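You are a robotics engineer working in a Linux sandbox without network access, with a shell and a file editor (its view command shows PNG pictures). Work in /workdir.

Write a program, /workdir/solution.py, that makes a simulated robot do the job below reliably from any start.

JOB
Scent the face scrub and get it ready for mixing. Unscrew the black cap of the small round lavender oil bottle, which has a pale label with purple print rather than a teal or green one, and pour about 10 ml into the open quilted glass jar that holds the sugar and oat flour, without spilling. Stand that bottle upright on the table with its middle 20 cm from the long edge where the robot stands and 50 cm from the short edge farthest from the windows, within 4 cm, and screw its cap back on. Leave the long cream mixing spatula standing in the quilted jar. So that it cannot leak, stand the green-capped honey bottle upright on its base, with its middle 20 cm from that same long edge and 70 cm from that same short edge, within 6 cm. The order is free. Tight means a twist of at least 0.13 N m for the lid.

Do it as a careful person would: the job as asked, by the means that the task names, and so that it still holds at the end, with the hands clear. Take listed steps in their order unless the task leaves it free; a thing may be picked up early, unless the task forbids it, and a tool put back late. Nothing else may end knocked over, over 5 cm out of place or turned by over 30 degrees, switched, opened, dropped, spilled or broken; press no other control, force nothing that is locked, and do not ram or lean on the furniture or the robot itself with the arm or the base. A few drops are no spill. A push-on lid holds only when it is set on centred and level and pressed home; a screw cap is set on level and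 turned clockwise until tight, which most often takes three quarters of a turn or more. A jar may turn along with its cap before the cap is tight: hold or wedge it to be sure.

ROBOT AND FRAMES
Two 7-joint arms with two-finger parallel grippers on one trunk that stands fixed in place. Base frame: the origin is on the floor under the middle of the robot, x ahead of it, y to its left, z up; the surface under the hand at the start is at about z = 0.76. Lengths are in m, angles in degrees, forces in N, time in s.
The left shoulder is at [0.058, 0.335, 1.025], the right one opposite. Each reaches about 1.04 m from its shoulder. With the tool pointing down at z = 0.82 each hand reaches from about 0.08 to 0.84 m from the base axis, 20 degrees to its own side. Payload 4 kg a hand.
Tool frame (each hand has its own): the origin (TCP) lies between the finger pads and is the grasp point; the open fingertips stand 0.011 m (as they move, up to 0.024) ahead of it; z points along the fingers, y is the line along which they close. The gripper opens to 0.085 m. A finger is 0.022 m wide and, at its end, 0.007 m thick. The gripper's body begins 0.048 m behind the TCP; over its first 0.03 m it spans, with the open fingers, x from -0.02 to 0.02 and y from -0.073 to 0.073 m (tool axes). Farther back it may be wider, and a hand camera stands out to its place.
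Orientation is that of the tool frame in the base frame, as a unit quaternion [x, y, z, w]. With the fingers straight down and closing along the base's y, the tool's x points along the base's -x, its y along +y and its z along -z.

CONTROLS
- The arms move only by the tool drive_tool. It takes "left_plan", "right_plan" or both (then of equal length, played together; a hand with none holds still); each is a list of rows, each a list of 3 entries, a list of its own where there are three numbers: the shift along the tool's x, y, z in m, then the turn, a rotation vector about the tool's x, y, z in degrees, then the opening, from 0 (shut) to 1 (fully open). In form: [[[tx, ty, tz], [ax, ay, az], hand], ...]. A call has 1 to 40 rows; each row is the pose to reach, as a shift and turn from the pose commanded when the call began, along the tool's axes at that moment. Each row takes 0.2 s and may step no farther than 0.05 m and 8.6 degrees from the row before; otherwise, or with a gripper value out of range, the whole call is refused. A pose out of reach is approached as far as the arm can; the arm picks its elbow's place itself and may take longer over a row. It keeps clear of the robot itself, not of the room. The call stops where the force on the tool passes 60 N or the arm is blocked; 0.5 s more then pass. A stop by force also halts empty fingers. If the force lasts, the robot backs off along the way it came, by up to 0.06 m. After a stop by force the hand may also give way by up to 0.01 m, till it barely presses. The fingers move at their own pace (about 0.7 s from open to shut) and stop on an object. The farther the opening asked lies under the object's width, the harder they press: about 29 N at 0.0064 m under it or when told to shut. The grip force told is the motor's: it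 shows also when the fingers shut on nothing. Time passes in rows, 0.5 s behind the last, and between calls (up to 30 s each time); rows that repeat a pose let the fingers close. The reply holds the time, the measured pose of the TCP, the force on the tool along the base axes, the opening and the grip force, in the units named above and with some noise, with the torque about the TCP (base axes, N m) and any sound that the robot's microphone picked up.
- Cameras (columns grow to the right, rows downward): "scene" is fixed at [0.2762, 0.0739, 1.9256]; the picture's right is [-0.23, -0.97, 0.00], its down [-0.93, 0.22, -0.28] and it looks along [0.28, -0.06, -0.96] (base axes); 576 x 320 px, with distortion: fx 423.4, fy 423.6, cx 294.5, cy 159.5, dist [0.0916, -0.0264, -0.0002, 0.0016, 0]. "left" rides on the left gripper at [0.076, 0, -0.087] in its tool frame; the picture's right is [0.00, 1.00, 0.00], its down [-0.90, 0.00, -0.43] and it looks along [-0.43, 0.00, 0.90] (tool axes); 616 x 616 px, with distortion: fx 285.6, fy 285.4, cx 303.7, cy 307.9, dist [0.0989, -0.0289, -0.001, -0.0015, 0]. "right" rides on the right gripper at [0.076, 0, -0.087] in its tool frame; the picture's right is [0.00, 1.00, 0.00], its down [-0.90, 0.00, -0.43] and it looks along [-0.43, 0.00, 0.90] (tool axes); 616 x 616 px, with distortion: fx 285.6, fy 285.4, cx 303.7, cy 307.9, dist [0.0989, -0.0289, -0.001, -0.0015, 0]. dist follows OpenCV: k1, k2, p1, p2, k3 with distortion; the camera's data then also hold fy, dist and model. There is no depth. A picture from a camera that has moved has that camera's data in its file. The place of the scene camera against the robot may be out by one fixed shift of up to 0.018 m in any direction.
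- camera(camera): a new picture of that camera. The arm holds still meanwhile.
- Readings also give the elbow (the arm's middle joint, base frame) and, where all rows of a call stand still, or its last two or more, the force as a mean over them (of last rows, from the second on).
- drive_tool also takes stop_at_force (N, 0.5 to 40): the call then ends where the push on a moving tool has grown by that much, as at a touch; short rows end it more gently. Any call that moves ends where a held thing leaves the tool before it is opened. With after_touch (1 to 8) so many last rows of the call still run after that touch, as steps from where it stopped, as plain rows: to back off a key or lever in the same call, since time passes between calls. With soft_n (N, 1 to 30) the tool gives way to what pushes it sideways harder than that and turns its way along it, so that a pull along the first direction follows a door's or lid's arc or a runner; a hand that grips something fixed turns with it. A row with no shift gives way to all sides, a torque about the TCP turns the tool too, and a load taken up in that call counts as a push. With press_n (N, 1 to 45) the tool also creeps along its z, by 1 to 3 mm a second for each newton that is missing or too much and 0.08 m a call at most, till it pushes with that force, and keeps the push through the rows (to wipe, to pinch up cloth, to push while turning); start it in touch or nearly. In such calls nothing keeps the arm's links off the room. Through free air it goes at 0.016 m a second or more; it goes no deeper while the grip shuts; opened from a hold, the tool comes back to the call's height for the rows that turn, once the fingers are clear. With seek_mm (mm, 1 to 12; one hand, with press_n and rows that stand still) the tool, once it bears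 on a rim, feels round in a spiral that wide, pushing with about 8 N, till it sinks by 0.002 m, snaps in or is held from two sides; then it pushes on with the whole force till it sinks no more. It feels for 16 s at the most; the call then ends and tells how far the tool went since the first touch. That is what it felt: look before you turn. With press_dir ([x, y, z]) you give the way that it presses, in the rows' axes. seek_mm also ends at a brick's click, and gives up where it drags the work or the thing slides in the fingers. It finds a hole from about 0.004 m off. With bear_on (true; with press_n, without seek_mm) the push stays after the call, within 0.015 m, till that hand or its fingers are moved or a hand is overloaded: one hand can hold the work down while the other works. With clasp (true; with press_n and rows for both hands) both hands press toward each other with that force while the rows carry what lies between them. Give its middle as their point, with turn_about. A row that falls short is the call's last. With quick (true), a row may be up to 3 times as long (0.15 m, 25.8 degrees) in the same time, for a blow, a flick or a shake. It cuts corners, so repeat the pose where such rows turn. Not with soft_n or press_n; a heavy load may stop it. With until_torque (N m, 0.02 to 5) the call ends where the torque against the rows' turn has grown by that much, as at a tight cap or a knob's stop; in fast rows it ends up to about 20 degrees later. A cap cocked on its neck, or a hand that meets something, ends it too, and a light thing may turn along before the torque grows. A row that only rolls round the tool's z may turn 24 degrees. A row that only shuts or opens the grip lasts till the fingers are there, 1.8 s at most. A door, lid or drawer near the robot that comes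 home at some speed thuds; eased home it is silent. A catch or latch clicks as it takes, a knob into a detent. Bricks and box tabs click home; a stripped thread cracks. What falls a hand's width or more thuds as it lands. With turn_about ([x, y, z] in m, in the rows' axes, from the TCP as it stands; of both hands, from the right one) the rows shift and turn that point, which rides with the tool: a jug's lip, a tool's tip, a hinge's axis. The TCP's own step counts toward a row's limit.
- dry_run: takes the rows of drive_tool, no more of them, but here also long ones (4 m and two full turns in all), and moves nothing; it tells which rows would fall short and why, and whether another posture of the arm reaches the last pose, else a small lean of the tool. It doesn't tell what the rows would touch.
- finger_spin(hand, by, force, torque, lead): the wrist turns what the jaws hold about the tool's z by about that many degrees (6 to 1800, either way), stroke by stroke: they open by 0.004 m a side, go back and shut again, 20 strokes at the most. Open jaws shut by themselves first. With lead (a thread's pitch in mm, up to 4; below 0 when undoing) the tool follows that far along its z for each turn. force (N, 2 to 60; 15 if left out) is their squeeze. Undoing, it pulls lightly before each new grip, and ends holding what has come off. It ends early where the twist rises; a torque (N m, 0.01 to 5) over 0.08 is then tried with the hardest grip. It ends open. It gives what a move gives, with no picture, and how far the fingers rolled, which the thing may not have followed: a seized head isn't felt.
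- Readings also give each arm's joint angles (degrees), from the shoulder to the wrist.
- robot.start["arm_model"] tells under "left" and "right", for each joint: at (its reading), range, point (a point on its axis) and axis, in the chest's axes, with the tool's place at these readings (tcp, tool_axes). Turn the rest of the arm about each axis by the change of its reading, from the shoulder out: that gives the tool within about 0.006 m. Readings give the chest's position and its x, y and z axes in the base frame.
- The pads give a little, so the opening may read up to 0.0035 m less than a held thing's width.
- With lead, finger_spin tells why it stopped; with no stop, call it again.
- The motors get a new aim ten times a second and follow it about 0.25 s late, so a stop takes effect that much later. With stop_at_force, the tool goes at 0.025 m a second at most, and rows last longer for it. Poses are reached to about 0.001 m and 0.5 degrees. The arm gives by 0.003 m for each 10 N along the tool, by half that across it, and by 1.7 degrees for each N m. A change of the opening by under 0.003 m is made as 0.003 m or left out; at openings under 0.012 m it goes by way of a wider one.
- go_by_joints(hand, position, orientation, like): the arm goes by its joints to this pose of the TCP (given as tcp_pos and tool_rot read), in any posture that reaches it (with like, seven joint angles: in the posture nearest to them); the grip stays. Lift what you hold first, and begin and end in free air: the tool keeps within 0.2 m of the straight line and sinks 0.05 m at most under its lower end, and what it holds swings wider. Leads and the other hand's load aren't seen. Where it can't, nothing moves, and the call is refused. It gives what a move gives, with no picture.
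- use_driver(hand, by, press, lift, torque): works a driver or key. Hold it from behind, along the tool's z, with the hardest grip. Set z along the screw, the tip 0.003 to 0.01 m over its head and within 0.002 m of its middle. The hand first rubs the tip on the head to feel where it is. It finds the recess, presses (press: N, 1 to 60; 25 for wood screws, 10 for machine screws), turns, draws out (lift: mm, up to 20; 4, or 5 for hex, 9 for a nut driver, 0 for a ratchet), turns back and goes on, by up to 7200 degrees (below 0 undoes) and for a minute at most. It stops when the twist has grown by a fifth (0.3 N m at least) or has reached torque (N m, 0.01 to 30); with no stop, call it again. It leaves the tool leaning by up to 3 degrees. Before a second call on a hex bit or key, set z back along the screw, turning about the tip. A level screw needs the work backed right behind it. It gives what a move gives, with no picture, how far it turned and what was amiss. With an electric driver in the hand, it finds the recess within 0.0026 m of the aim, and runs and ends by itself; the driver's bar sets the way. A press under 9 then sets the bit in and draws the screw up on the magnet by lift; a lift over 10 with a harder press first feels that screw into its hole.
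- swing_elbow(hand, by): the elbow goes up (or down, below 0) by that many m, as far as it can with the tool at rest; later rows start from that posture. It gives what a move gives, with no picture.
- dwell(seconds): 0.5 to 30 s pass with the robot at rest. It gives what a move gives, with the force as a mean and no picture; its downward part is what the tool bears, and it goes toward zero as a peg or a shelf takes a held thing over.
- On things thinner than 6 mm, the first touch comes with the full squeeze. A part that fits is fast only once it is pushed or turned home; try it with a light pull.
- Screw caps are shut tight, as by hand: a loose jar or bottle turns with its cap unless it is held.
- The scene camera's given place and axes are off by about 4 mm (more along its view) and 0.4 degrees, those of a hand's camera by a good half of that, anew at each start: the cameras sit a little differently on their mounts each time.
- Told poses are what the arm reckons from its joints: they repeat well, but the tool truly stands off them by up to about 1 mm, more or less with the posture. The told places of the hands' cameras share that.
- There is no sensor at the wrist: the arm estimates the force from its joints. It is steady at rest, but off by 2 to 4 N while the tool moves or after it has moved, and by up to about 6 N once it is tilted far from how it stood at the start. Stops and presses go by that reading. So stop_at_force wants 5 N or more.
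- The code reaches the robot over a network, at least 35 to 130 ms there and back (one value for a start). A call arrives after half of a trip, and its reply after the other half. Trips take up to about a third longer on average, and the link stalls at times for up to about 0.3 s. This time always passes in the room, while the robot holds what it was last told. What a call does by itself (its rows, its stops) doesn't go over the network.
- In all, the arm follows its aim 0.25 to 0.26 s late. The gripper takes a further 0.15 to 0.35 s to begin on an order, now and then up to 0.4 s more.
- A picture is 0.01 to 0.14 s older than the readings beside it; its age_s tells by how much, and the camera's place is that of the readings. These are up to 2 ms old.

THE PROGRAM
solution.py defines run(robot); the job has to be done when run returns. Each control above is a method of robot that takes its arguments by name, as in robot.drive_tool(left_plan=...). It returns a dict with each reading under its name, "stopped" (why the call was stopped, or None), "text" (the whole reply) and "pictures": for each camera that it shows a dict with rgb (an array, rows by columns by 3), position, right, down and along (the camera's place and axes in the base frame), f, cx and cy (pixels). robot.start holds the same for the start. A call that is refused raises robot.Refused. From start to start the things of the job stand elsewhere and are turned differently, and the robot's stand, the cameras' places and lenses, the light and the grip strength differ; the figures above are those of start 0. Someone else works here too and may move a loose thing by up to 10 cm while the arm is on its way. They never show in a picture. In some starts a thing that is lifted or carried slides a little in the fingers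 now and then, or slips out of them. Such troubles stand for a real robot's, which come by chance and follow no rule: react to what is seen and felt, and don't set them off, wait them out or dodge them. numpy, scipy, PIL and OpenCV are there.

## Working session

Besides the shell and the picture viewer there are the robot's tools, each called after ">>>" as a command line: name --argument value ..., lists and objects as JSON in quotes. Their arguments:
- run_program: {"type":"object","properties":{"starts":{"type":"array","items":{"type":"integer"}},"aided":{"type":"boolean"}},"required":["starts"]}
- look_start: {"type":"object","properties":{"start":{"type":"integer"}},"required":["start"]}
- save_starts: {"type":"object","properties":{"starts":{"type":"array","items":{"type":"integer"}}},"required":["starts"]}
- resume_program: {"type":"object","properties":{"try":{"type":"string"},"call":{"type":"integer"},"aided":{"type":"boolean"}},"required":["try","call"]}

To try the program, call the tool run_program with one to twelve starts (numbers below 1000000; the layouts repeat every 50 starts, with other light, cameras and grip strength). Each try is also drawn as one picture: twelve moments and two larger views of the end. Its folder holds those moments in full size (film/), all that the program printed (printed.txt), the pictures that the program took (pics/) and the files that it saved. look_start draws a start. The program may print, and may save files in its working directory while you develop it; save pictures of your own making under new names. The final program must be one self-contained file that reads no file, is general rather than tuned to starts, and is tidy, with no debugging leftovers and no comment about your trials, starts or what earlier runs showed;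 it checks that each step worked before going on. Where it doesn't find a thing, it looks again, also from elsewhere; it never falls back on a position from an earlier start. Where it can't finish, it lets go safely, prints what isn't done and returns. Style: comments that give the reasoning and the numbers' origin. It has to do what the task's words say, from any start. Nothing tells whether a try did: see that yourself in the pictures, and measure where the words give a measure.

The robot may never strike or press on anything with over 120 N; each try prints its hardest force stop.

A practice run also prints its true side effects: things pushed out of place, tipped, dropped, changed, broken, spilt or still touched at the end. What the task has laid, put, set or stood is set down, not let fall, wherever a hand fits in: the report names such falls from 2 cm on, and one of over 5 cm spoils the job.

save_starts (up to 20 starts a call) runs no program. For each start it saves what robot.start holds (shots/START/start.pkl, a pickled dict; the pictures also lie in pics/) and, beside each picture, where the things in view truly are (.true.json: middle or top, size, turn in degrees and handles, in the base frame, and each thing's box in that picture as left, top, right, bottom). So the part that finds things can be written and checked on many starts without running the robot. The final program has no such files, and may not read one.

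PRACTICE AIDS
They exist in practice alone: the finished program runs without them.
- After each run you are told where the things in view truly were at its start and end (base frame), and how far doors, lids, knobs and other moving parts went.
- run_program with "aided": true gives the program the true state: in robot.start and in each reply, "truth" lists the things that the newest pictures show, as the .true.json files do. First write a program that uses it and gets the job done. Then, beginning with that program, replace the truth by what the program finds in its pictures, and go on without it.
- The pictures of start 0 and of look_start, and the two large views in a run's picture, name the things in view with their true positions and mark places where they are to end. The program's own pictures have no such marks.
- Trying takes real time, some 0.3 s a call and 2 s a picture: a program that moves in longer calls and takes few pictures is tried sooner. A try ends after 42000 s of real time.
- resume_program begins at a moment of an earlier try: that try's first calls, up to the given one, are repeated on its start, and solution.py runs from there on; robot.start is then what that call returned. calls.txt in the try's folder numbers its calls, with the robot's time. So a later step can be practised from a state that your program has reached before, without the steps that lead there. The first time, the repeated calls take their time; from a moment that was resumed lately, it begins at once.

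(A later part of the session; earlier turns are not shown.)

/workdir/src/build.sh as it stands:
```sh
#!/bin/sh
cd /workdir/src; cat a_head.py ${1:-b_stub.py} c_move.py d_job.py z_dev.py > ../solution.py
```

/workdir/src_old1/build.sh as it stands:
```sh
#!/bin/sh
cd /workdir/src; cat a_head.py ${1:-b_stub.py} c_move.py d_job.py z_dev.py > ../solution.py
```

```bash
cd /workdir; cat src/b_see.py
```

```text
# ------------------------------------------------------------------------------ seeing

class View:
    """A picture from a hand's camera, as layers that can be read at points in space.

    The layers are differences of logarithms against the white table, so that neither the
    exposure nor a colour cast shows in them.
    """

    def __init__(self, picture, arm):
        self.arm, self.tool = arm, camera_pose(picture) * arm.told_mount.inverse()
        self.focal = np.array([picture['f'], picture.get('fy', picture['f'])])
        self.centre = np.array([picture['cx'], picture['cy']])
        self.distortion = picture.get('dist', np.zeros(5))
        colour = np.log(cv2.GaussianBlur(picture['rgb'].astype(np.float32), (0, 0), 0.7) + 6)
        pixels = colour[::4, ::4].reshape(-1, 3)
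        bright = pixels[pixels.min(axis=1) >= np.percentile(pixels.min(axis=1), 60)]
        red, green, blue = np.moveaxis(colour - np.median(bright, axis=0), 2, 0)
        dark = -(red + green + blue) / 3
        self.layers = {'dark': dark, 'yellow': (red + green) / 2 - blue, 'green': green - (red + blue) / 2,
                       'red': red - green, 'amber': red - blue,
                       'line': cv2.morphologyEx(dark, cv2.MORPH_TOPHAT, np.ones((7, 7), np.uint8))}
        self.free = np.ones(dark.shape, np.float32)
        self.hide_hand(self.tool, arm.width)

    @property
    def camera(self):
        return self.tool * self.arm.mount

    def pixels(self, points):
        local = self.camera.inverse().carry(points)
        x, y = np.moveaxis(local[..., :2] / np.maximum(local[..., 2:], 0.005), -1, 0)
        k1, k2, p1, p2, k3 = self.distortion
        r2 = np.minimum(x * x + y * y, 3.0)     # beyond the picture's corners the lens model folds back
        radial = 1 + r2 * (k1 + r2 * (k2 + r2 * k3))
        return self.centre + self.focal * np.stack(
            [x * radial + 2 * p1 * x * y + p2 * (r2 + 2 * x * x),
             y * radial + 2 * p2 * x * y + p1 * (r2 + 2 * y * y)], axis=-1)

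    def hide(self, points):
        """Leave out what the hull of these points covers."""
        hull = cv2.convexHull(np.clip(self.pixels(points), -5000, 5000).astype(np.int32))
        cv2.fillConvexPoly(self.free, hull, 0)

    def hide_balls(self, balls):
        depths = self.camera.inverse().carry(balls[:, :3])[:, 2]
        for (column, row), radius, depth in zip(self.pixels(balls[:, :3]), balls[:, 3], depths):
            if depth > 0.03:
                cv2.circle(self.free, (int(column), int(row)), int(self.focal[0] * (radius + 0.003) / depth), 0, -1)

    def hide_hand(self, tool, width):
        half, tip = width / 2, fingertip(width)
        for side in (-1, 1):
            pad = itertools.product((-0.012, 0.012), (half - 0.0005, half + 0.012), (tip + 0.001, tip - 0.04))
            links = itertools.product((-0.019, 0.019), ((half + 0.003, tip - 0.04), (half + 0.03, tip - 0.045),
                                                        (0.005, -0.07), (0.07, -0.07)))
            for corners in (list(pad), [(x, y, z) for x, (y, z) in links]):
                self.hide(tool.carry(np.array(corners) * [1, side, 1]))
        self.hide(tool.carry(list(itertools.product((-0.03, 0.03), (-0.04, 0.04), (-0.055, -0.08)))))

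    def read(self, layer, points):
        """A layer's values at an (n, m, 3) array of points, and whether each point is in sight."""
        where = self.pixels(points).astype(np.float32)
        return [cv2.remap(image, where, None, cv2.INTER_LINEAR) for image in (self.layers[layer], self.free)]


# What a thing looks like is told by marks: a layer should be higher by `full` at the inner points
# than at the outer ones, or than `zero` where there are none. More than that earns no more, so
# that one strong edge of something else cannot make up for the rest.
Mark = namedtuple('Mark', 'layer full inner outer weight zero', defaults=(None, 1.0, 0.0))


def edge(layer, full, points, normals, gap, weight=1.0):
    return Mark(layer, full, points - normals * gap, points + normals * gap, weight)


def agreement(views, marks, places, axes):
    """How well each of many poses shows the marks, which are a list for each view: 1 at best.

    It is a geometric mean, so each mark has to be there, and at least a part of it in sight.
    """
    logs = []
    for same in zip(*marks):
        total, in_sight = np.zeros(len(places)), 0.1
        for view, mark in zip(views, same):
            if not len(mark.inner):
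                continue
            values, seen = view.read(mark.layer, mark.inner @ np.swapaxes(axes, -1, -2) + places[:, None])
            if mark.outer is not None:
                beside, also = view.read(mark.layer, mark.outer @ np.swapaxes(axes, -1, -2) + places[:, None])
                values, seen = values - beside, seen * also
            total += (np.clip((values - mark.zero) / mark.full, -1, 1) * seen).mean(axis=1)
            in_sight += seen.mean(axis=1)
        logs.append(np.log(np.maximum(total / in_sight, -0.1) + 0.15))
    return np.exp(np.average(logs, axis=0, weights=[mark.weight for mark in marks[0]])) - 0.15


def refine(views, looks, pose, freedoms, gaps):
    """The best pose nearby and its agreement, by a pattern search from coarse to fine.

    looks(eye, gap) gives the marks as seen from an eye in the thing's frame, with edges read
    that far to either side. A freedom is a shift and a turn in the thing's frame, per m of gap.
    """
    pattern = np.array(list(itertools.product((0, -1, 1), repeat=len(freedoms)))) @ np.array(freedoms, float)
    for gap in gaps:
        marks = [looks(pose.inverse().carry(view.camera.place), gap) for view in views]
        for step in (gap, gap / 2.5):
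            for _ in range(8):
                places, axes = pose.carry(pattern[:, :3] * step), pose.axes @ turn(pattern[:, 3:] * step)
                scores = agreement(views, marks, places, axes)
                best = scores.argmax()
                pose = Pose(places[best], axes[best])
                if best == 0:
                    break
    return scores[best], pose


SHIFTS = np.eye(6)[:3]


def pad_looks(width):
    """The edges of a hand's own pads that its camera sees against what lies beyond them."""
    half, tip = width / 2, fingertip(width)
    lines = [((0.0105, half + 0.0015, tip - 0.0005), (0.0105, half + 0.006, tip - 0.0005), (0.6, 0, 0.8)),
             ((-0.006, half, tip), (0.006, half, tip), (0, -1, 0)),
             ((-0.011, half, tip - 0.006), (-0.011, half, tip - 0.034), (-0.7, -0.7, 0))]
    return lambda eye, gap: [edge('dark', 2.0, np.linspace(start, end, 12) * [1, side, 1],
                                  np.multiply(normal, [1, side, 1]), gap)
                             for start, end, normal in lines for side in (-1, 1)]


def calibrate(arm, view):
    """Correct the camera's told place on the hand by where it sees the open pads."""
    hidden, view.free = view.free, np.ones_like(view.free)
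    score, tool = refine([view], pad_looks(arm.width), view.tool, SHIFTS, (0.004, 0.002, 0.001, 0.0005))
    view.free = hidden
    if score > 0.2:
        arm.mount = tool.inverse() * view.camera
    return score


class Solid:
    """A body lofted along x through rings (x, half width, half thickness), given in mm.

    A power of 2 makes the rings ellipses; a higher one squares them off.
    """

    def __init__(self, rings, power=2.0):
        self.power = power
        self.rings = rings = np.array([(ring + ring[1:])[:3] for ring in rings]) / 1000
        closed = np.r_[[rings[0] * [1, 0.01, 0.01]], rings, [rings[-1] * [1, 0.01, 0.01]]]
        length = np.r_[0, np.cumsum(np.linalg.norm(np.diff(closed[:, :2], axis=0), axis=1))]
        x, wide, thick = (np.interp(np.arange(0, length[-1], 0.0007), length, column)[:, None]
                          for column in closed.T)
        angles = np.linspace(0, 2 * np.pi, 48, endpoint=False)
        cos, sin = (np.sign(part) * np.abs(part) ** (2 / power) for part in (np.cos(angles), np.sin(angles)))
        self.points = np.stack([x + 0 * cos, wide * cos, thick * sin], axis=-1)
        normals = np.cross(np.roll(self.points, -1, 1) - np.roll(self.points, 1, 1), np.gradient(self.points, axis=0))
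        self.normals = normals / np.linalg.norm(normals, axis=-1, keepdims=True)

    def is_crossed(self, eye, points, reach):
        """Whether the line of sight to each point runs through the body, up to reach beyond it."""
        rays = (points - eye) / np.linalg.norm(points - eye, axis=1, keepdims=True)
        x, y, z = np.moveaxis(points[:, None] + rays[:, None] * np.arange(-0.08, reach, 0.002)[:, None], 2, 0)
        wide, thick = (np.interp(x, self.rings[:, 0], column, 1e-9, 1e-9) for column in self.rings.T[1:])
        return (np.abs(y / wide) ** self.power + np.abs(z / thick) ** self.power < 1).any(axis=1)

    def outline(self, eye, low=-1.0, high=1.0):
        """Points and normals of the body's outline as seen from the eye, between two values of x."""
        both = np.concatenate([self.points, self.normals], axis=-1)
        facing = ((eye - self.points) * self.normals).sum(axis=-1, keepdims=True)
        found = []
        for one, two, here, there in ((both[:-1], both[1:], facing[:-1], facing[1:]),
                                      (both, np.roll(both, 1, 1), facing, np.roll(facing, 1, 1))):
            flips = (here * there < 0)[..., 0] & (one[..., 0] >= low) & (one[..., 0] <= high)
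            found.append(one[flips] + (two - one)[flips] * here[flips] / (here - there)[flips])
        found = np.concatenate(found)
        found = found[np.unique(np.round(found[:, :3] / 0.002), axis=0, return_index=True)[1]]
        points, normals = found[:, :3], found[:, 3:] / np.linalg.norm(found[:, 3:], axis=1, keepdims=True)
        outer = ~self.is_crossed(eye, points + normals * 0.001, 0.08)
        return points[outer], normals[outer]

    def face(self, eye, low, high):
        """Points of the surface that the eye sees, between two values of x."""
        points, normals = self.points[::3].reshape(-1, 3), self.normals[::3].reshape(-1, 3)
        facing = ((eye - points) * normals).sum(axis=1) / np.linalg.norm(eye - points, axis=1)
        points = points[(facing > 0.25) & (points[:, 0] >= low) & (points[:, 0] <= high)]
        points = points[::1 + len(points) // 100]
        return points[~self.is_crossed(eye, points, -0.001)]


OIL_BODY = [(0.5, 13.5), (3, 15.7), (44, 15.7), (48, 14.7), (52, 12.6), (58, 9), (58.5, 10.4), (60.3, 10.4), (61, 8.8)]
OPEN_OIL = Solid(OIL_BODY + [(68, 8.8), (69, 9.4), (76, 9.4), (77, 8.8), (79, 8.7)])
SHUT_OIL = Solid(OIL_BODY + [(64, 8.8), (64.2, 11.7), (81, 11.7), (82.3, 10.3)])
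JAR = Solid([(0, 28), (70, 33), (92, 34), (94, 32.5), (100, 32.5)])
SPATULA = Solid([(-87.5, 8, 0.5), (-83, 10.3, 0.8), (-42, 10.3, 2), (-28, 4.5, 2.5), (87.5, 7, 2.5)], 4)
HONEY = Solid([(-89, 33, 23), (-84, 37, 27), (40, 37, 27), (50, 35, 26), (60, 28, 22), (68, 17), (73.4, 15),
               (73.5, 18.5), (99, 18.5)], 2.2)


def ring(x, radius, count=36):
    angles = np.linspace(0, 2 * np.pi, count, endpoint=False)
    return np.c_[np.full(count, x), radius * np.cos(angles), radius * np.sin(angles)]


def on_axis(low, high):
    return np.linspace([low, 0, 0], [high, 0, 0], 12)


def corner_looks(eye, gap):
    """The table's near left corner: beyond both edges lies the floor, darker and browner."""
    sides = ((np.linspace([0, 0, 0], [0, -0.2, 0], 40), [1, 0, 0]),
             (np.linspace([0, 0, 0], [0.2, 0, 0], 40), [0, -1, 0]))
    return [edge(layer, full, points, np.array(inward), gap)
            for points, inward in sides for layer, full in (('dark', 0.5), ('yellow', 0.3))]


def jar_looks(eye, gap):
    """Clear glass shows as two dark rings, at the rim and at the shoulder, over the tan heap."""
    blur = np.linspace(-1, 1, 3)[:, None, None] * (gap - 0.002) * ring(0, 1, 60)
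    rings = [Mark('line', 0.3, (ring(x, radius, 60) + blur).reshape(-1, 3))
             for x, radius in ((0.097, 0.0318), (0.081, 0.0325))]
    return rings + [Mark('yellow', 0.2, on_axis(0.03, 0.06), weight=0.5),
                    Mark('dark', -0.3, JAR.face(eye, 0.0, 0.1), zero=0.8),
                    edge('line', 0.2, *JAR.outline(eye), gap)]


def oil_looks(eye, gap):
    """A black cap, an amber shoulder and, paler than that, a label."""
    return [edge('dark', 1.5, *SHUT_OIL.outline(eye, 0.064), gap, 2),
            Mark('dark', 1.4, SHUT_OIL.face(eye, 0.066, CAP_TOP)),
            edge('yellow', 0.3, *SHUT_OIL.outline(eye, 0.044, 0.058), gap),
            edge('yellow', 0.1, *SHUT_OIL.outline(eye, 0.0, 0.044), gap, 0.5)]


def spatula_looks(eye, gap):
    """Cream against the white table. The blade tells the two ends apart."""
    return [edge('yellow', 0.15, *SPATULA.outline(eye, high=-0.02), gap),
            edge('yellow', 0.15, *SPATULA.outline(eye, -0.02, 0.08), gap),
            edge('yellow', 0.15, *SPATULA.outline(eye, 0.08), gap, 0.3),
            Mark('dark', -0.2, on_axis(-0.08, 0.08), weight=0.5, zero=0.7)]


def honey_looks(eye, gap):
    """The green cap, the cream label, the green band at its foot and the darker shoulder."""
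    return [edge('red', -0.2, *HONEY.outline(eye, 0.0735), gap), Mark('green', 0.2, HONEY.face(eye, 0.076, 0.099)),
            edge('yellow', 0.08, *HONEY.outline(eye, -0.06, 0.035), gap),
            Mark('green', -0.1, HONEY.face(eye, -0.03, 0.03), zero=0.2),
            Mark('red', -0.15, HONEY.face(eye, -0.062, -0.049), weight=2),
            Mark('dark', 0.3, HONEY.face(eye, 0.042, 0.07))]


# A kind of thing in one attitude: its looks; its origin's height and its dip; whether its yaw
# matters; the least agreement that counts; and a blob (layer, full, x, radius) to spot it by.
Kind = namedtuple('Kind', 'looks height dip has_yaw least blob')
BLACK_CAP, GREEN_CAP = ('dark', 1.5, 0.074, 0.022), ('green', 0.4, 0.086, 0.032)
KINDS = {
    'jar': [Kind(jar_looks, 0.0, 0, False, 0.46, ('yellow', 0.3, 0.045, 0.04))],
    'oil': [Kind(oil_looks, 0.0, 0, False, 0.38, BLACK_CAP), Kind(oil_looks, OIL_RADIUS, 90, True, 0.5, BLACK_CAP)],
    'spatula': [Kind(spatula_looks, SPATULA_THICK / 2, 90, True, 0.5, ('yellow', 0.25, -0.06, 0.022))],
    'honey': [Kind(honey_looks, HONEY_THICK / 2, 90, True, 0.58, GREEN_CAP),
              Kind(honey_looks, -HONEY_BASE, 0, True, 0.5, GREEN_CAP)],
}


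def blobs(views, blob, height, low, high, spacing):
    """The places at that height where the views show a blob, the clearest first."""
    layer, full, _, radius = blob
    grid = np.moveaxis(np.mgrid[low[0]:high[0]:0.005, low[1]:high[1]:0.005, height:height:1j][..., 0], 0, -1)
    total = in_sight = 0.0
    for view in views:
        values, seen = view.read(layer, grid)
        size = 2 * round(radius / 0.005) + 1
        disc = cv2.getStructuringElement(cv2.MORPH_ELLIPSE, (size, size))
        rise = cv2.blur(cv2.morphologyEx(values * seen, cv2.MORPH_TOPHAT, disc), (3, 3))
        total, in_sight = total + np.tanh(rise / full) * seen, in_sight + seen
    score = (total / np.maximum(in_sight, 1)).astype(np.float32)
    peaks = (score > 0.2) & (score == cv2.dilate(score, np.ones((spacing, spacing), np.uint8)))
    return grid[peaks][np.argsort(-score[peaks])]


def sightings(views, kind, corner, near=None):
    """The poses on the table that look like this kind of thing, as (agreement, pose), best first.

    Near a known pose, the search is as wide as a thing may have been moved, and its own length.
    """
    upright = aim(0, kind.dip)
    spot = np.array([kind.blob[2], 0, 0])
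    low, high = corner.place[:2] - [0, TABLE_SIZE[1]], corner.place[:2] + [TABLE_SIZE[0], 0]
    if near is not None:
        low, high = np.maximum(low, near.place[:2] - 0.22), np.minimum(high, near.place[:2] + 0.22)
    found = blobs(views, kind.blob, TABLE + kind.height + (upright @ spot)[2], low, high, 3 if kind.has_yaw else 1)
    if not len(found):
        return []
    turns = turn(np.outer(np.arange(0, 360, 5) if kind.has_yaw else [0], UP)) @ upright
    found = found[:8000 // len(turns)]
    places, axes = (found[:, None] - turns @ spot).reshape(-1, 3), np.tile(turns, (len(found), 1, 1))
    eye = UP @ upright * 0.5 if kind.has_yaw else np.array([0.35, 0, -0.25])
    rough = agreement(views, [kind.looks(eye, 0.006)] * len(views), places, axes).reshape(len(found), -1)
    level = [np.r_[way @ upright, 0, 0, 0] for way in np.eye(3)[:2]]
    freedoms = level + [np.r_[0, 0, 0, 600 * UP @ upright]] * kind.has_yaw     # 1 mm at 0.1 m is 0.6 degrees
    tried, results = [], []
    for index in np.argsort(-rough.max(axis=1))[:300]:
        best = index * len(turns) + rough[index].argmax()
        pose = Pose(places[best], axes[best])
        if len(tried) < 8 and all(pose.gap_to(other)[0] > 0.02 or pose.gap_to(other)[1] > 30 for other in tried):
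            tried.append(pose)
            results.append(refine(views, kind.looks, pose, freedoms, (0.005, 0.003, 0.002)))
    results.sort(key=lambda result: -result[0])
    return [(score, pose) for index, (score, pose) in enumerate(results)
            if all(apart(pose.place, better.place) > 0.025 for _, better in results[:index])]


def label_colours(views, bottle):
    """Whether a small bottle's label shows teal or green, and whether it shows purple print."""
    red, green = [], []
    for view in views:
        points = bottle.carry(SHUT_OIL.face(bottle.inverse().carry(view.camera.place), 0.006, 0.038))[None]
        if points.size > 90:
            for layer, values in (('red', red), ('green', green)):
                shown, seen = view.read(layer, points)
                values += list(shown[seen > 0.9])
    if len(red) < 30:
        return False, False
    # The pale label reads 0.04 or more in red, teal and green under -0.1; the purple print
    # reads under -0.04 in green, all else over -0.01.
    coloured = np.percentile(red, 15) < -0.04
    return coloured, not coloured and np.percentile(green, 5) < -0.025


def pick_lavender(views, bottles, near):
    """The bottle that is where the lavender was; else the one with purple print, or the only one left."""
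    colours = [label_colours(views, bottle) for bottle in bottles]
    pale = [bottle for bottle, (coloured, _) in zip(bottles, colours) if not coloured]
    same = [bottle for bottle in pale if near is not None and apart(bottle.place, near.place) < 0.015]
    purple = [bottle for bottle, (_, is_purple) in zip(bottles, colours) if is_purple]
    fallen = [bottle for bottle in pale if not stands(bottle) and near is not None]
    return same or purple or fallen or (pale if len(pale) == 1 and len(bottles) == 3 else [])


def find(name, views, corner, near=None):
    """The pose of the thing of that name, or None if the views do not show it."""
    found = [(score - kind.least, pose) for kind in KINDS[name]
             for score, pose in sightings(views, kind, corner, near) if score > kind.least]
    poses = [pose for _, pose in sorted(found, key=lambda result: -result[0])]
    if name == 'oil':
        poses = pick_lavender(views, poses, near)
    return poses[0] if poses else None


def is_there(name, view, pose):
    """A lenient check, for a thing of which the hand hides much."""
    marks = KINDS[name][0].looks(pose.inverse().carry(view.camera.place), 0.005)
    return agreement([view], [marks], pose.place[None], pose.axes)[0]


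def shows_spatula_in(view, jar):
    """Whether the cream handle sticks out of the jar, upright or leaning on the rim."""
    facing = aim(azimuth_of(jar.place - view.camera.place), 0)
    leans = np.mgrid[0:1, -26:27:2.0, -26:27:2.0].reshape(3, -1).T
    axes, handle = facing @ turn(leans), on_axis(0.085, 0.13)
    marks = [Mark('yellow', 0.1, handle, handle + [0, side, 0]) for side in (-0.014, 0.014)]
    return agreement([view], [marks], np.tile(over(jar.place, 0.04), (len(axes), 1)), axes).max()


def find_corner(views):
    """The pose of the table's near left corner, with x along the short edge; None if not seen."""
    places = np.mgrid[0.1:0.6:0.01, 0.3:1.1:0.01, TABLE:TABLE:1j].reshape(3, -1).T
    rough = agreement(views, [corner_looks(None, 0.012)] * len(views), places, np.eye(3))
    score, corner = refine(views, corner_looks, Pose(places[rough.argmax()], np.eye(3)),
                           np.r_[SHIFTS[:2], [[0, 0, 0, 0, 0, 300]]], (0.012, 0.006, 0.003))
    return score, corner


def label_edge(eye, gap):
    """Where the pale label ends and the darker, browner glass begins; the background plays no part."""
    points = ring(LABEL_TOP, 0.0157, 90)
    points = points[points[:, 1:] @ unit(eye[1:]) > 0.007]
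    return [edge(layer, 0.25, points, np.array([-1, 0, 0]), gap, 0.5) for layer in ('amber', 'dark')]


def hanging_looks(eye, gap):
    """The bottle under the hand that holds its cap."""
    return label_edge(eye, gap) + [edge('amber', 0.25, *SHUT_OIL.outline(eye, 0.042, 0.055), gap),
                                   edge('amber', 0.15, *SHUT_OIL.outline(eye, -1, 0.042), gap)]


def held_looks(eye, gap):
    """The open bottle over the fingers that hold its body."""
    return label_edge(eye, gap) + [edge('amber', 0.25, *OPEN_OIL.outline(eye, low, high), gap, weight)
                                   for low, high, weight in ((0.042, 0.058, 1), (0.058, 0.0775, 1), (0.0775, 1, 0.5),
                                                             (-1, 0.003, 0.5))]


def fit_in_hand(view, looks, tool, hold):
    """How the bottle now sits in a hand, as the tool's pose in the bottle's frame; None if not seen.

    Between the pads it can only slide in their plane and turn about the line that joins them.
    """
    x, z, angle = np.mgrid[-0.024:0.025:0.003, -0.024:0.025:0.003, -18:19:6].reshape(3, -1)
    thing, turns = hold.inverse(), turn(np.outer(angle, [0, 1, 0]))
    places, axes = tool.carry(turns @ thing.place + np.c_[x, 0 * x, z]), tool.axes @ turns @ thing.axes
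    eye = (tool * thing).inverse().carry(view.camera.place)
    rough = agreement([view], [looks(eye, 0.003)], places, axes) - np.hypot(x, z) - np.abs(angle) / 500
    about = hold.axes[:, 1] * 900                   # 1 mm at 0.06 m is 0.9 degrees
    freedoms = np.r_[SHIFTS, [np.r_[np.cross(hold.place, np.radians(about)), about]]]
    score, seen = refine([view], looks, Pose(places[rough.argmax()], axes[rough.argmax()]), freedoms, (0.002, 0.001))
    seen = seen.inverse() * tool
    return score, Pose(seen.place * [1, 0, 1], seen.axes)


# The inside of the oil bottle as (x, radius); the wall is 0.003 m thick.
OIL_INSIDE = np.array([(4, 11.5), (6, 12.8), (44, 12.8), (48, 11.8), (52, 9.7), (58, 6.4), (80, 6.4)]) / 1000


def oil_level(views, held):
    """The height of the oil on the bottle's axis, or None; held is the bottle's pose in the hand.

    The camera looks down on the surface, whose far edge parts pink glass from olive oil.
    """
    levels, angles, score = np.arange(0.02, 0.057, 0.00025), np.radians(np.linspace(-70, 70, 35)), 0.0
    for view, pose in zip(views, held):
        bottle = view.tool * pose
        up, x = UP @ bottle.axes, np.tile(levels[:, None], len(angles))
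        for _ in range(10):
            radius = np.interp(x, *OIL_INSIDE.T)
            x = (x + levels[:, None] - radius * (up[1] * np.sin(angles) + up[2] * np.cos(angles)) / up[0]) / 2
        points = bottle.carry(np.stack([x, radius * np.sin(angles), radius * np.cos(angles)], axis=-1))
        above, below = (view.read('red', points + UP * gap)[0] for gap in (0.0012, -0.0012))
        score = score + np.clip((above - below) / 0.12, -1, 1).mean(axis=1) / len(views)
    return levels[score.argmax()] if score.max() > 0.3 else None


def oil_below(level, tilt=0.0):
    """The ml under a surface that meets the axis at that level when the bottle is tilted so far."""
    x = np.arange(OIL_INSIDE[0, 0], MOUTH, 0.0002)
    radius = np.interp(x, *OIL_INSIDE.T)
    depth = np.clip((level - x) / np.tan(np.radians(max(tilt, 0.1))) / radius, -1, 1)
    return (radius ** 2 * (np.arccos(-depth) + depth * np.sqrt(1 - depth ** 2))).sum() * 0.0002 * 1e6


def tilt_to_keep(volume):
    """The tilt at which the oil stops running when that many ml are left."""
    tilts = np.arange(99.5, 30, -1.0)
    tilts = tilts[tilts < 90]
    kept = [oil_below(MOUTH - OIL_INSIDE[-1, 1] * np.tan(np.radians(tilt)), tilt) for tilt in tilts]
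    return np.interp(volume, kept, tilts)
```

```bash
cd /workdir; cat src/c_move.py; cat src/z_dev.py; cat build.sh
```

```text
# ---------------------------------------------------------------------------- planning

# A stretch of a plan: the poses, the balls of hand and load, the things that may be touched,
# the height under which nothing may go, and the least gap to everything else.
Leg = namedtuple('Leg', 'poses shape touches floor margin', defaults=((), -np.inf, 0.012))


class Workspace:
    """Both arms and what stands around them. Finds ways that the joints allow and that are clear."""

    def __init__(self, robot):
        self.robot = robot
        self.left, self.right = Arm(robot, 'left'), Arm(robot, 'right')
        self.posts = {'trunk': [(0.0, 0.0, 0.17, 1.0)]}

    def other(self, arm):
        return self.left if arm is self.right else self.right

    def obstacles(self, leg):
        return np.array([post for name, group in self.posts.items() if name not in leg.touches
                         for post in group])

    def is_promising(self, arm, legs):
        """A quick test of the legs' corners, for reach and with the hand alone."""
        return all(arm.may_reach(leg.poses) for leg in legs) and all(
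            room_to_posts(carried(pose, leg.shape), self.obstacles(leg)) >= leg.margin
            for leg in legs for pose in leg.poses)

    def is_clear(self, arm, postures, leg):
        posts, other = self.obstacles(leg), self.other(arm)
        rival = other.whole(other.joints, other.shape())
        for joints in postures:
            balls = arm.whole(joints, leg.shape)
            if lowest(balls) < leg.floor or room_to_posts(balls, posts) < leg.margin:
                return False
            if 'arm' not in leg.touches and (cdist(balls[:, :3], rival[:, :3])
                                             - balls[:, 3:] - rival[:, 3]).min() < 0.02:
                return False
        return True

    def works(self, arm, joints, legs):
        """Whether the arm can go through the legs from that posture without touching anything."""
        for leg in legs:
            postures = arm.follow(joints, leg.poses)
            if postures is None or not self.is_clear(arm, postures, leg):
                return False
            joints = postures[-1]
        return True

    @staticmethod
    def cruising(pose, shape, extra=0.0):
        """The pose, raised if need be so that the hand and its load clear everything."""
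        return pose.raised(max(0.0, CRUISE + 0.002 + extra - lowest(carried(pose, shape))))

    @staticmethod
    def gate(arm, pose):
        """A pose high above, in easy reach, for a change of posture that may sink by 0.05 m."""
        high = pose.raised(max(0.0, 1.04 - pose.place[2]))
        poses = [high.moved(-heading(arm.bearing(pose.place)) * pull)
                 for pull in (0.0, 0.06, 0.12, 0.18, -0.06)]
        return next((pose for pose in poses if arm.may_reach([pose, pose.raised(0.03)])), high)

    def way_to(self, arm, legs, near=False):
        """How to get to the start of the legs so that they work: a list of moves, or None."""
        goal, shape, touches = legs[0].poses[0], arm.shape(), legs[0].touches
        if near or apart(arm.pose.place, goal.place) < 0.03:
            if self.works(arm, arm.joints, [legs[0]._replace(poses=[goal], shape=shape)] + legs):
                return [(goal, None)]
        for extra in (0.0, 0.04, 0.09):
            rise, arrive = (self.cruising(pose, shape, extra) for pose in (arm.pose, goal))
            level = by_quarters(rise, arrive)
            across = [Leg([rise], shape, tuple(self.posts) + ('arm',)),
                      Leg(level, shape, (), CRUISE - 0.015), Leg([goal], shape, touches)]
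            if self.works(arm, arm.joints, across + legs):
                return [(pose, None) for pose in [rise, *level, goal]]
        if arm.load is not None:
            return None
        leave = [self.cruising(arm.pose, shape), self.gate(arm, arm.pose)]
        enter = [self.gate(arm, goal), self.cruising(goal, shape), goal]
        before = (arm.follow(arm.joints, leave) or [arm.joints])[-1]
        for joints in arm.postures_for(enter[0]):
            if (self.works(arm, joints, [Leg(enter, shape, touches)] + legs)
                    and self.is_clear(arm, np.linspace(before, joints, 20), Leg([], shape, (), CRUISE))):
                return ([(pose, None) for pose in leave] + [(enter[0], joints)]
                        + [(pose, None) for pose in enter[1:]])
        return None

    @staticmethod
    def travel(arm, way, opening=None):
        for by_joints, moves in itertools.groupby(way, lambda move: move[1] is not None):
            moves = list(moves)
            if by_joints:
                arm.go_by_joints(*moves[0])
            else:
                arm.move(*[pose for pose, _ in moves], opening=opening)

    def choose(self, plans, near=False):
        """The first of the plans that works, with the way to its start, or None."""
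        for plan in plans:
            if self.is_promising(plan.arm, plan.legs):
                plan.way = self.way_to(plan.arm, plan.legs, near)
                if plan.way:
                    return plan
        return None

    def go(self, arm, *poses):
        """Take the hand to the first of the poses that it can get to."""
        plan = self.choose(SimpleNamespace(arm=arm, legs=[Leg([pose], arm.shape())]) for pose in poses)
        if plan is None:
            raise Trouble(f'the {arm.name} hand has no clear way to {poses[0].place.round(2)}')
        self.travel(arm, plan.way)

    def park(self, arm):
        """High up on its own side, where the hand is out of the other's way and of all things."""
        self.go(arm, *[Pose([x, arm.side * 0.42, 1.1], aim(azimuth, dip))
                       for x, dip, azimuth in itertools.product((0.42, 0.5), (70, 90), (0, 60, -60))])


# ======================= development wrapper (never part of the final program)
import pickle, sys, time, traceback
TRUTH = {}
LOG = open('log.txt', 'w', buffering=1)
def log(*a): _print(*a, file=LOG)
_print = print
def print(*a, **k):
    log(*a); _print(*a, **k)
class DevRobot:
    def __init__(self, robot):
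        self._r, self.start, self.Refused, self.n, self.k, self.last = robot, robot.start, robot.Refused, 0, 0, dict(robot.start)
        self._truth(robot.start)
    def _truth(self, reply):
        t = reply.get('truth', [])
        if isinstance(t, dict): t = t.get('things', t)
        for x in t:
            name = x['name']
            if name == 'lid':
                name = 'lid%d' % round(x['centre'][1] * 20)
            TRUTH[name] = x
    def __getattr__(self, name):
        def call(**kw):
            f = sys._getframe(1); st = []
            while f and f.f_code.co_name not in ('run', '_run'):
                if f.f_code.co_name not in ('drive', 'look', '<listcomp>', '<genexpr>', '<lambda>'): st.append(f.f_code.co_name)
                f = f.f_back
            reply = getattr(self._r, name)(**kw); self.n += 1
            self._truth(reply)
            if name == 'camera':
                self.k += 1; c = kw['camera']; pic = dict(reply['pictures'][c])
                pic['rgb'] = cv2.imencode('.png', np.ascontiguousarray(pic['rgb']))[1]
                tag = '%03d_%s_%s' % (self.k, st[0] if st else 'x', c[0])
                pickle.dump({'pic': pic, 'camera': c, 'stack': st, 'truth': reply.get('truth'), 'all': dict(TRUTH), 'call': self.n,
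                             'read': {k: v for k, v in self.last.items() if k not in ('pictures', 'text', 'truth')}}, open(tag + '.pkl', 'wb'))
                mine = [(x['name'][:8], x['centre'], x['yaw'], x['tilt']) for x in reply.get('truth') or [] if 'centre' in x and x['name'][:5] in ('laven', 'mixin', 'quilt', 'lid') + (('honey',) if x['name'] == 'honey bottle' else ()) and (x['name'] != 'lid' or x['centre'][2] > 0.84)]
                log('#%d pic %s' % (self.n, tag), ' '.join('%s%s y%d t%d' % (m[0][:3], m[1], m[2], m[3]) for m in mine).replace(', ', ','))
            else:
                self.last.update(reply)
                h = kw.get('hand') or ('left' if 'left_plan' in kw else 'right')
                extra = [l for l in reply['text'].split('\n') if not l.startswith(('left_', 'right_', 'chest', 'clock', 'left joints', 'right joints'))]
                log('#%d t%.0f %s %s %s p%s w%.4f F%s q%s %s' % (self.n, reply['clock'], name[:5], h[0], '<'.join(st[:4]), np.round(reply[h + '_tcp_pos'], 4).tolist(), reply[h + '_gripper_width'],
                      reply[h + '_ft_force'], np.round(reply[h + '_joint angles']).astype(int).tolist(), ' | '.join(extra)[:260]))
            return reply
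        return call
VERBOSE = True
_run = run
def run(robot):
    try:
        _run(DevRobot(robot))
    except Exception:
        e = sys.exc_info()[1]; print(repr(e), '<'.join(f.name + ':' + str(f.lineno) for f in traceback.extract_tb(e.__traceback__)[::-1]))
cat: build.sh: No such file or directory
```

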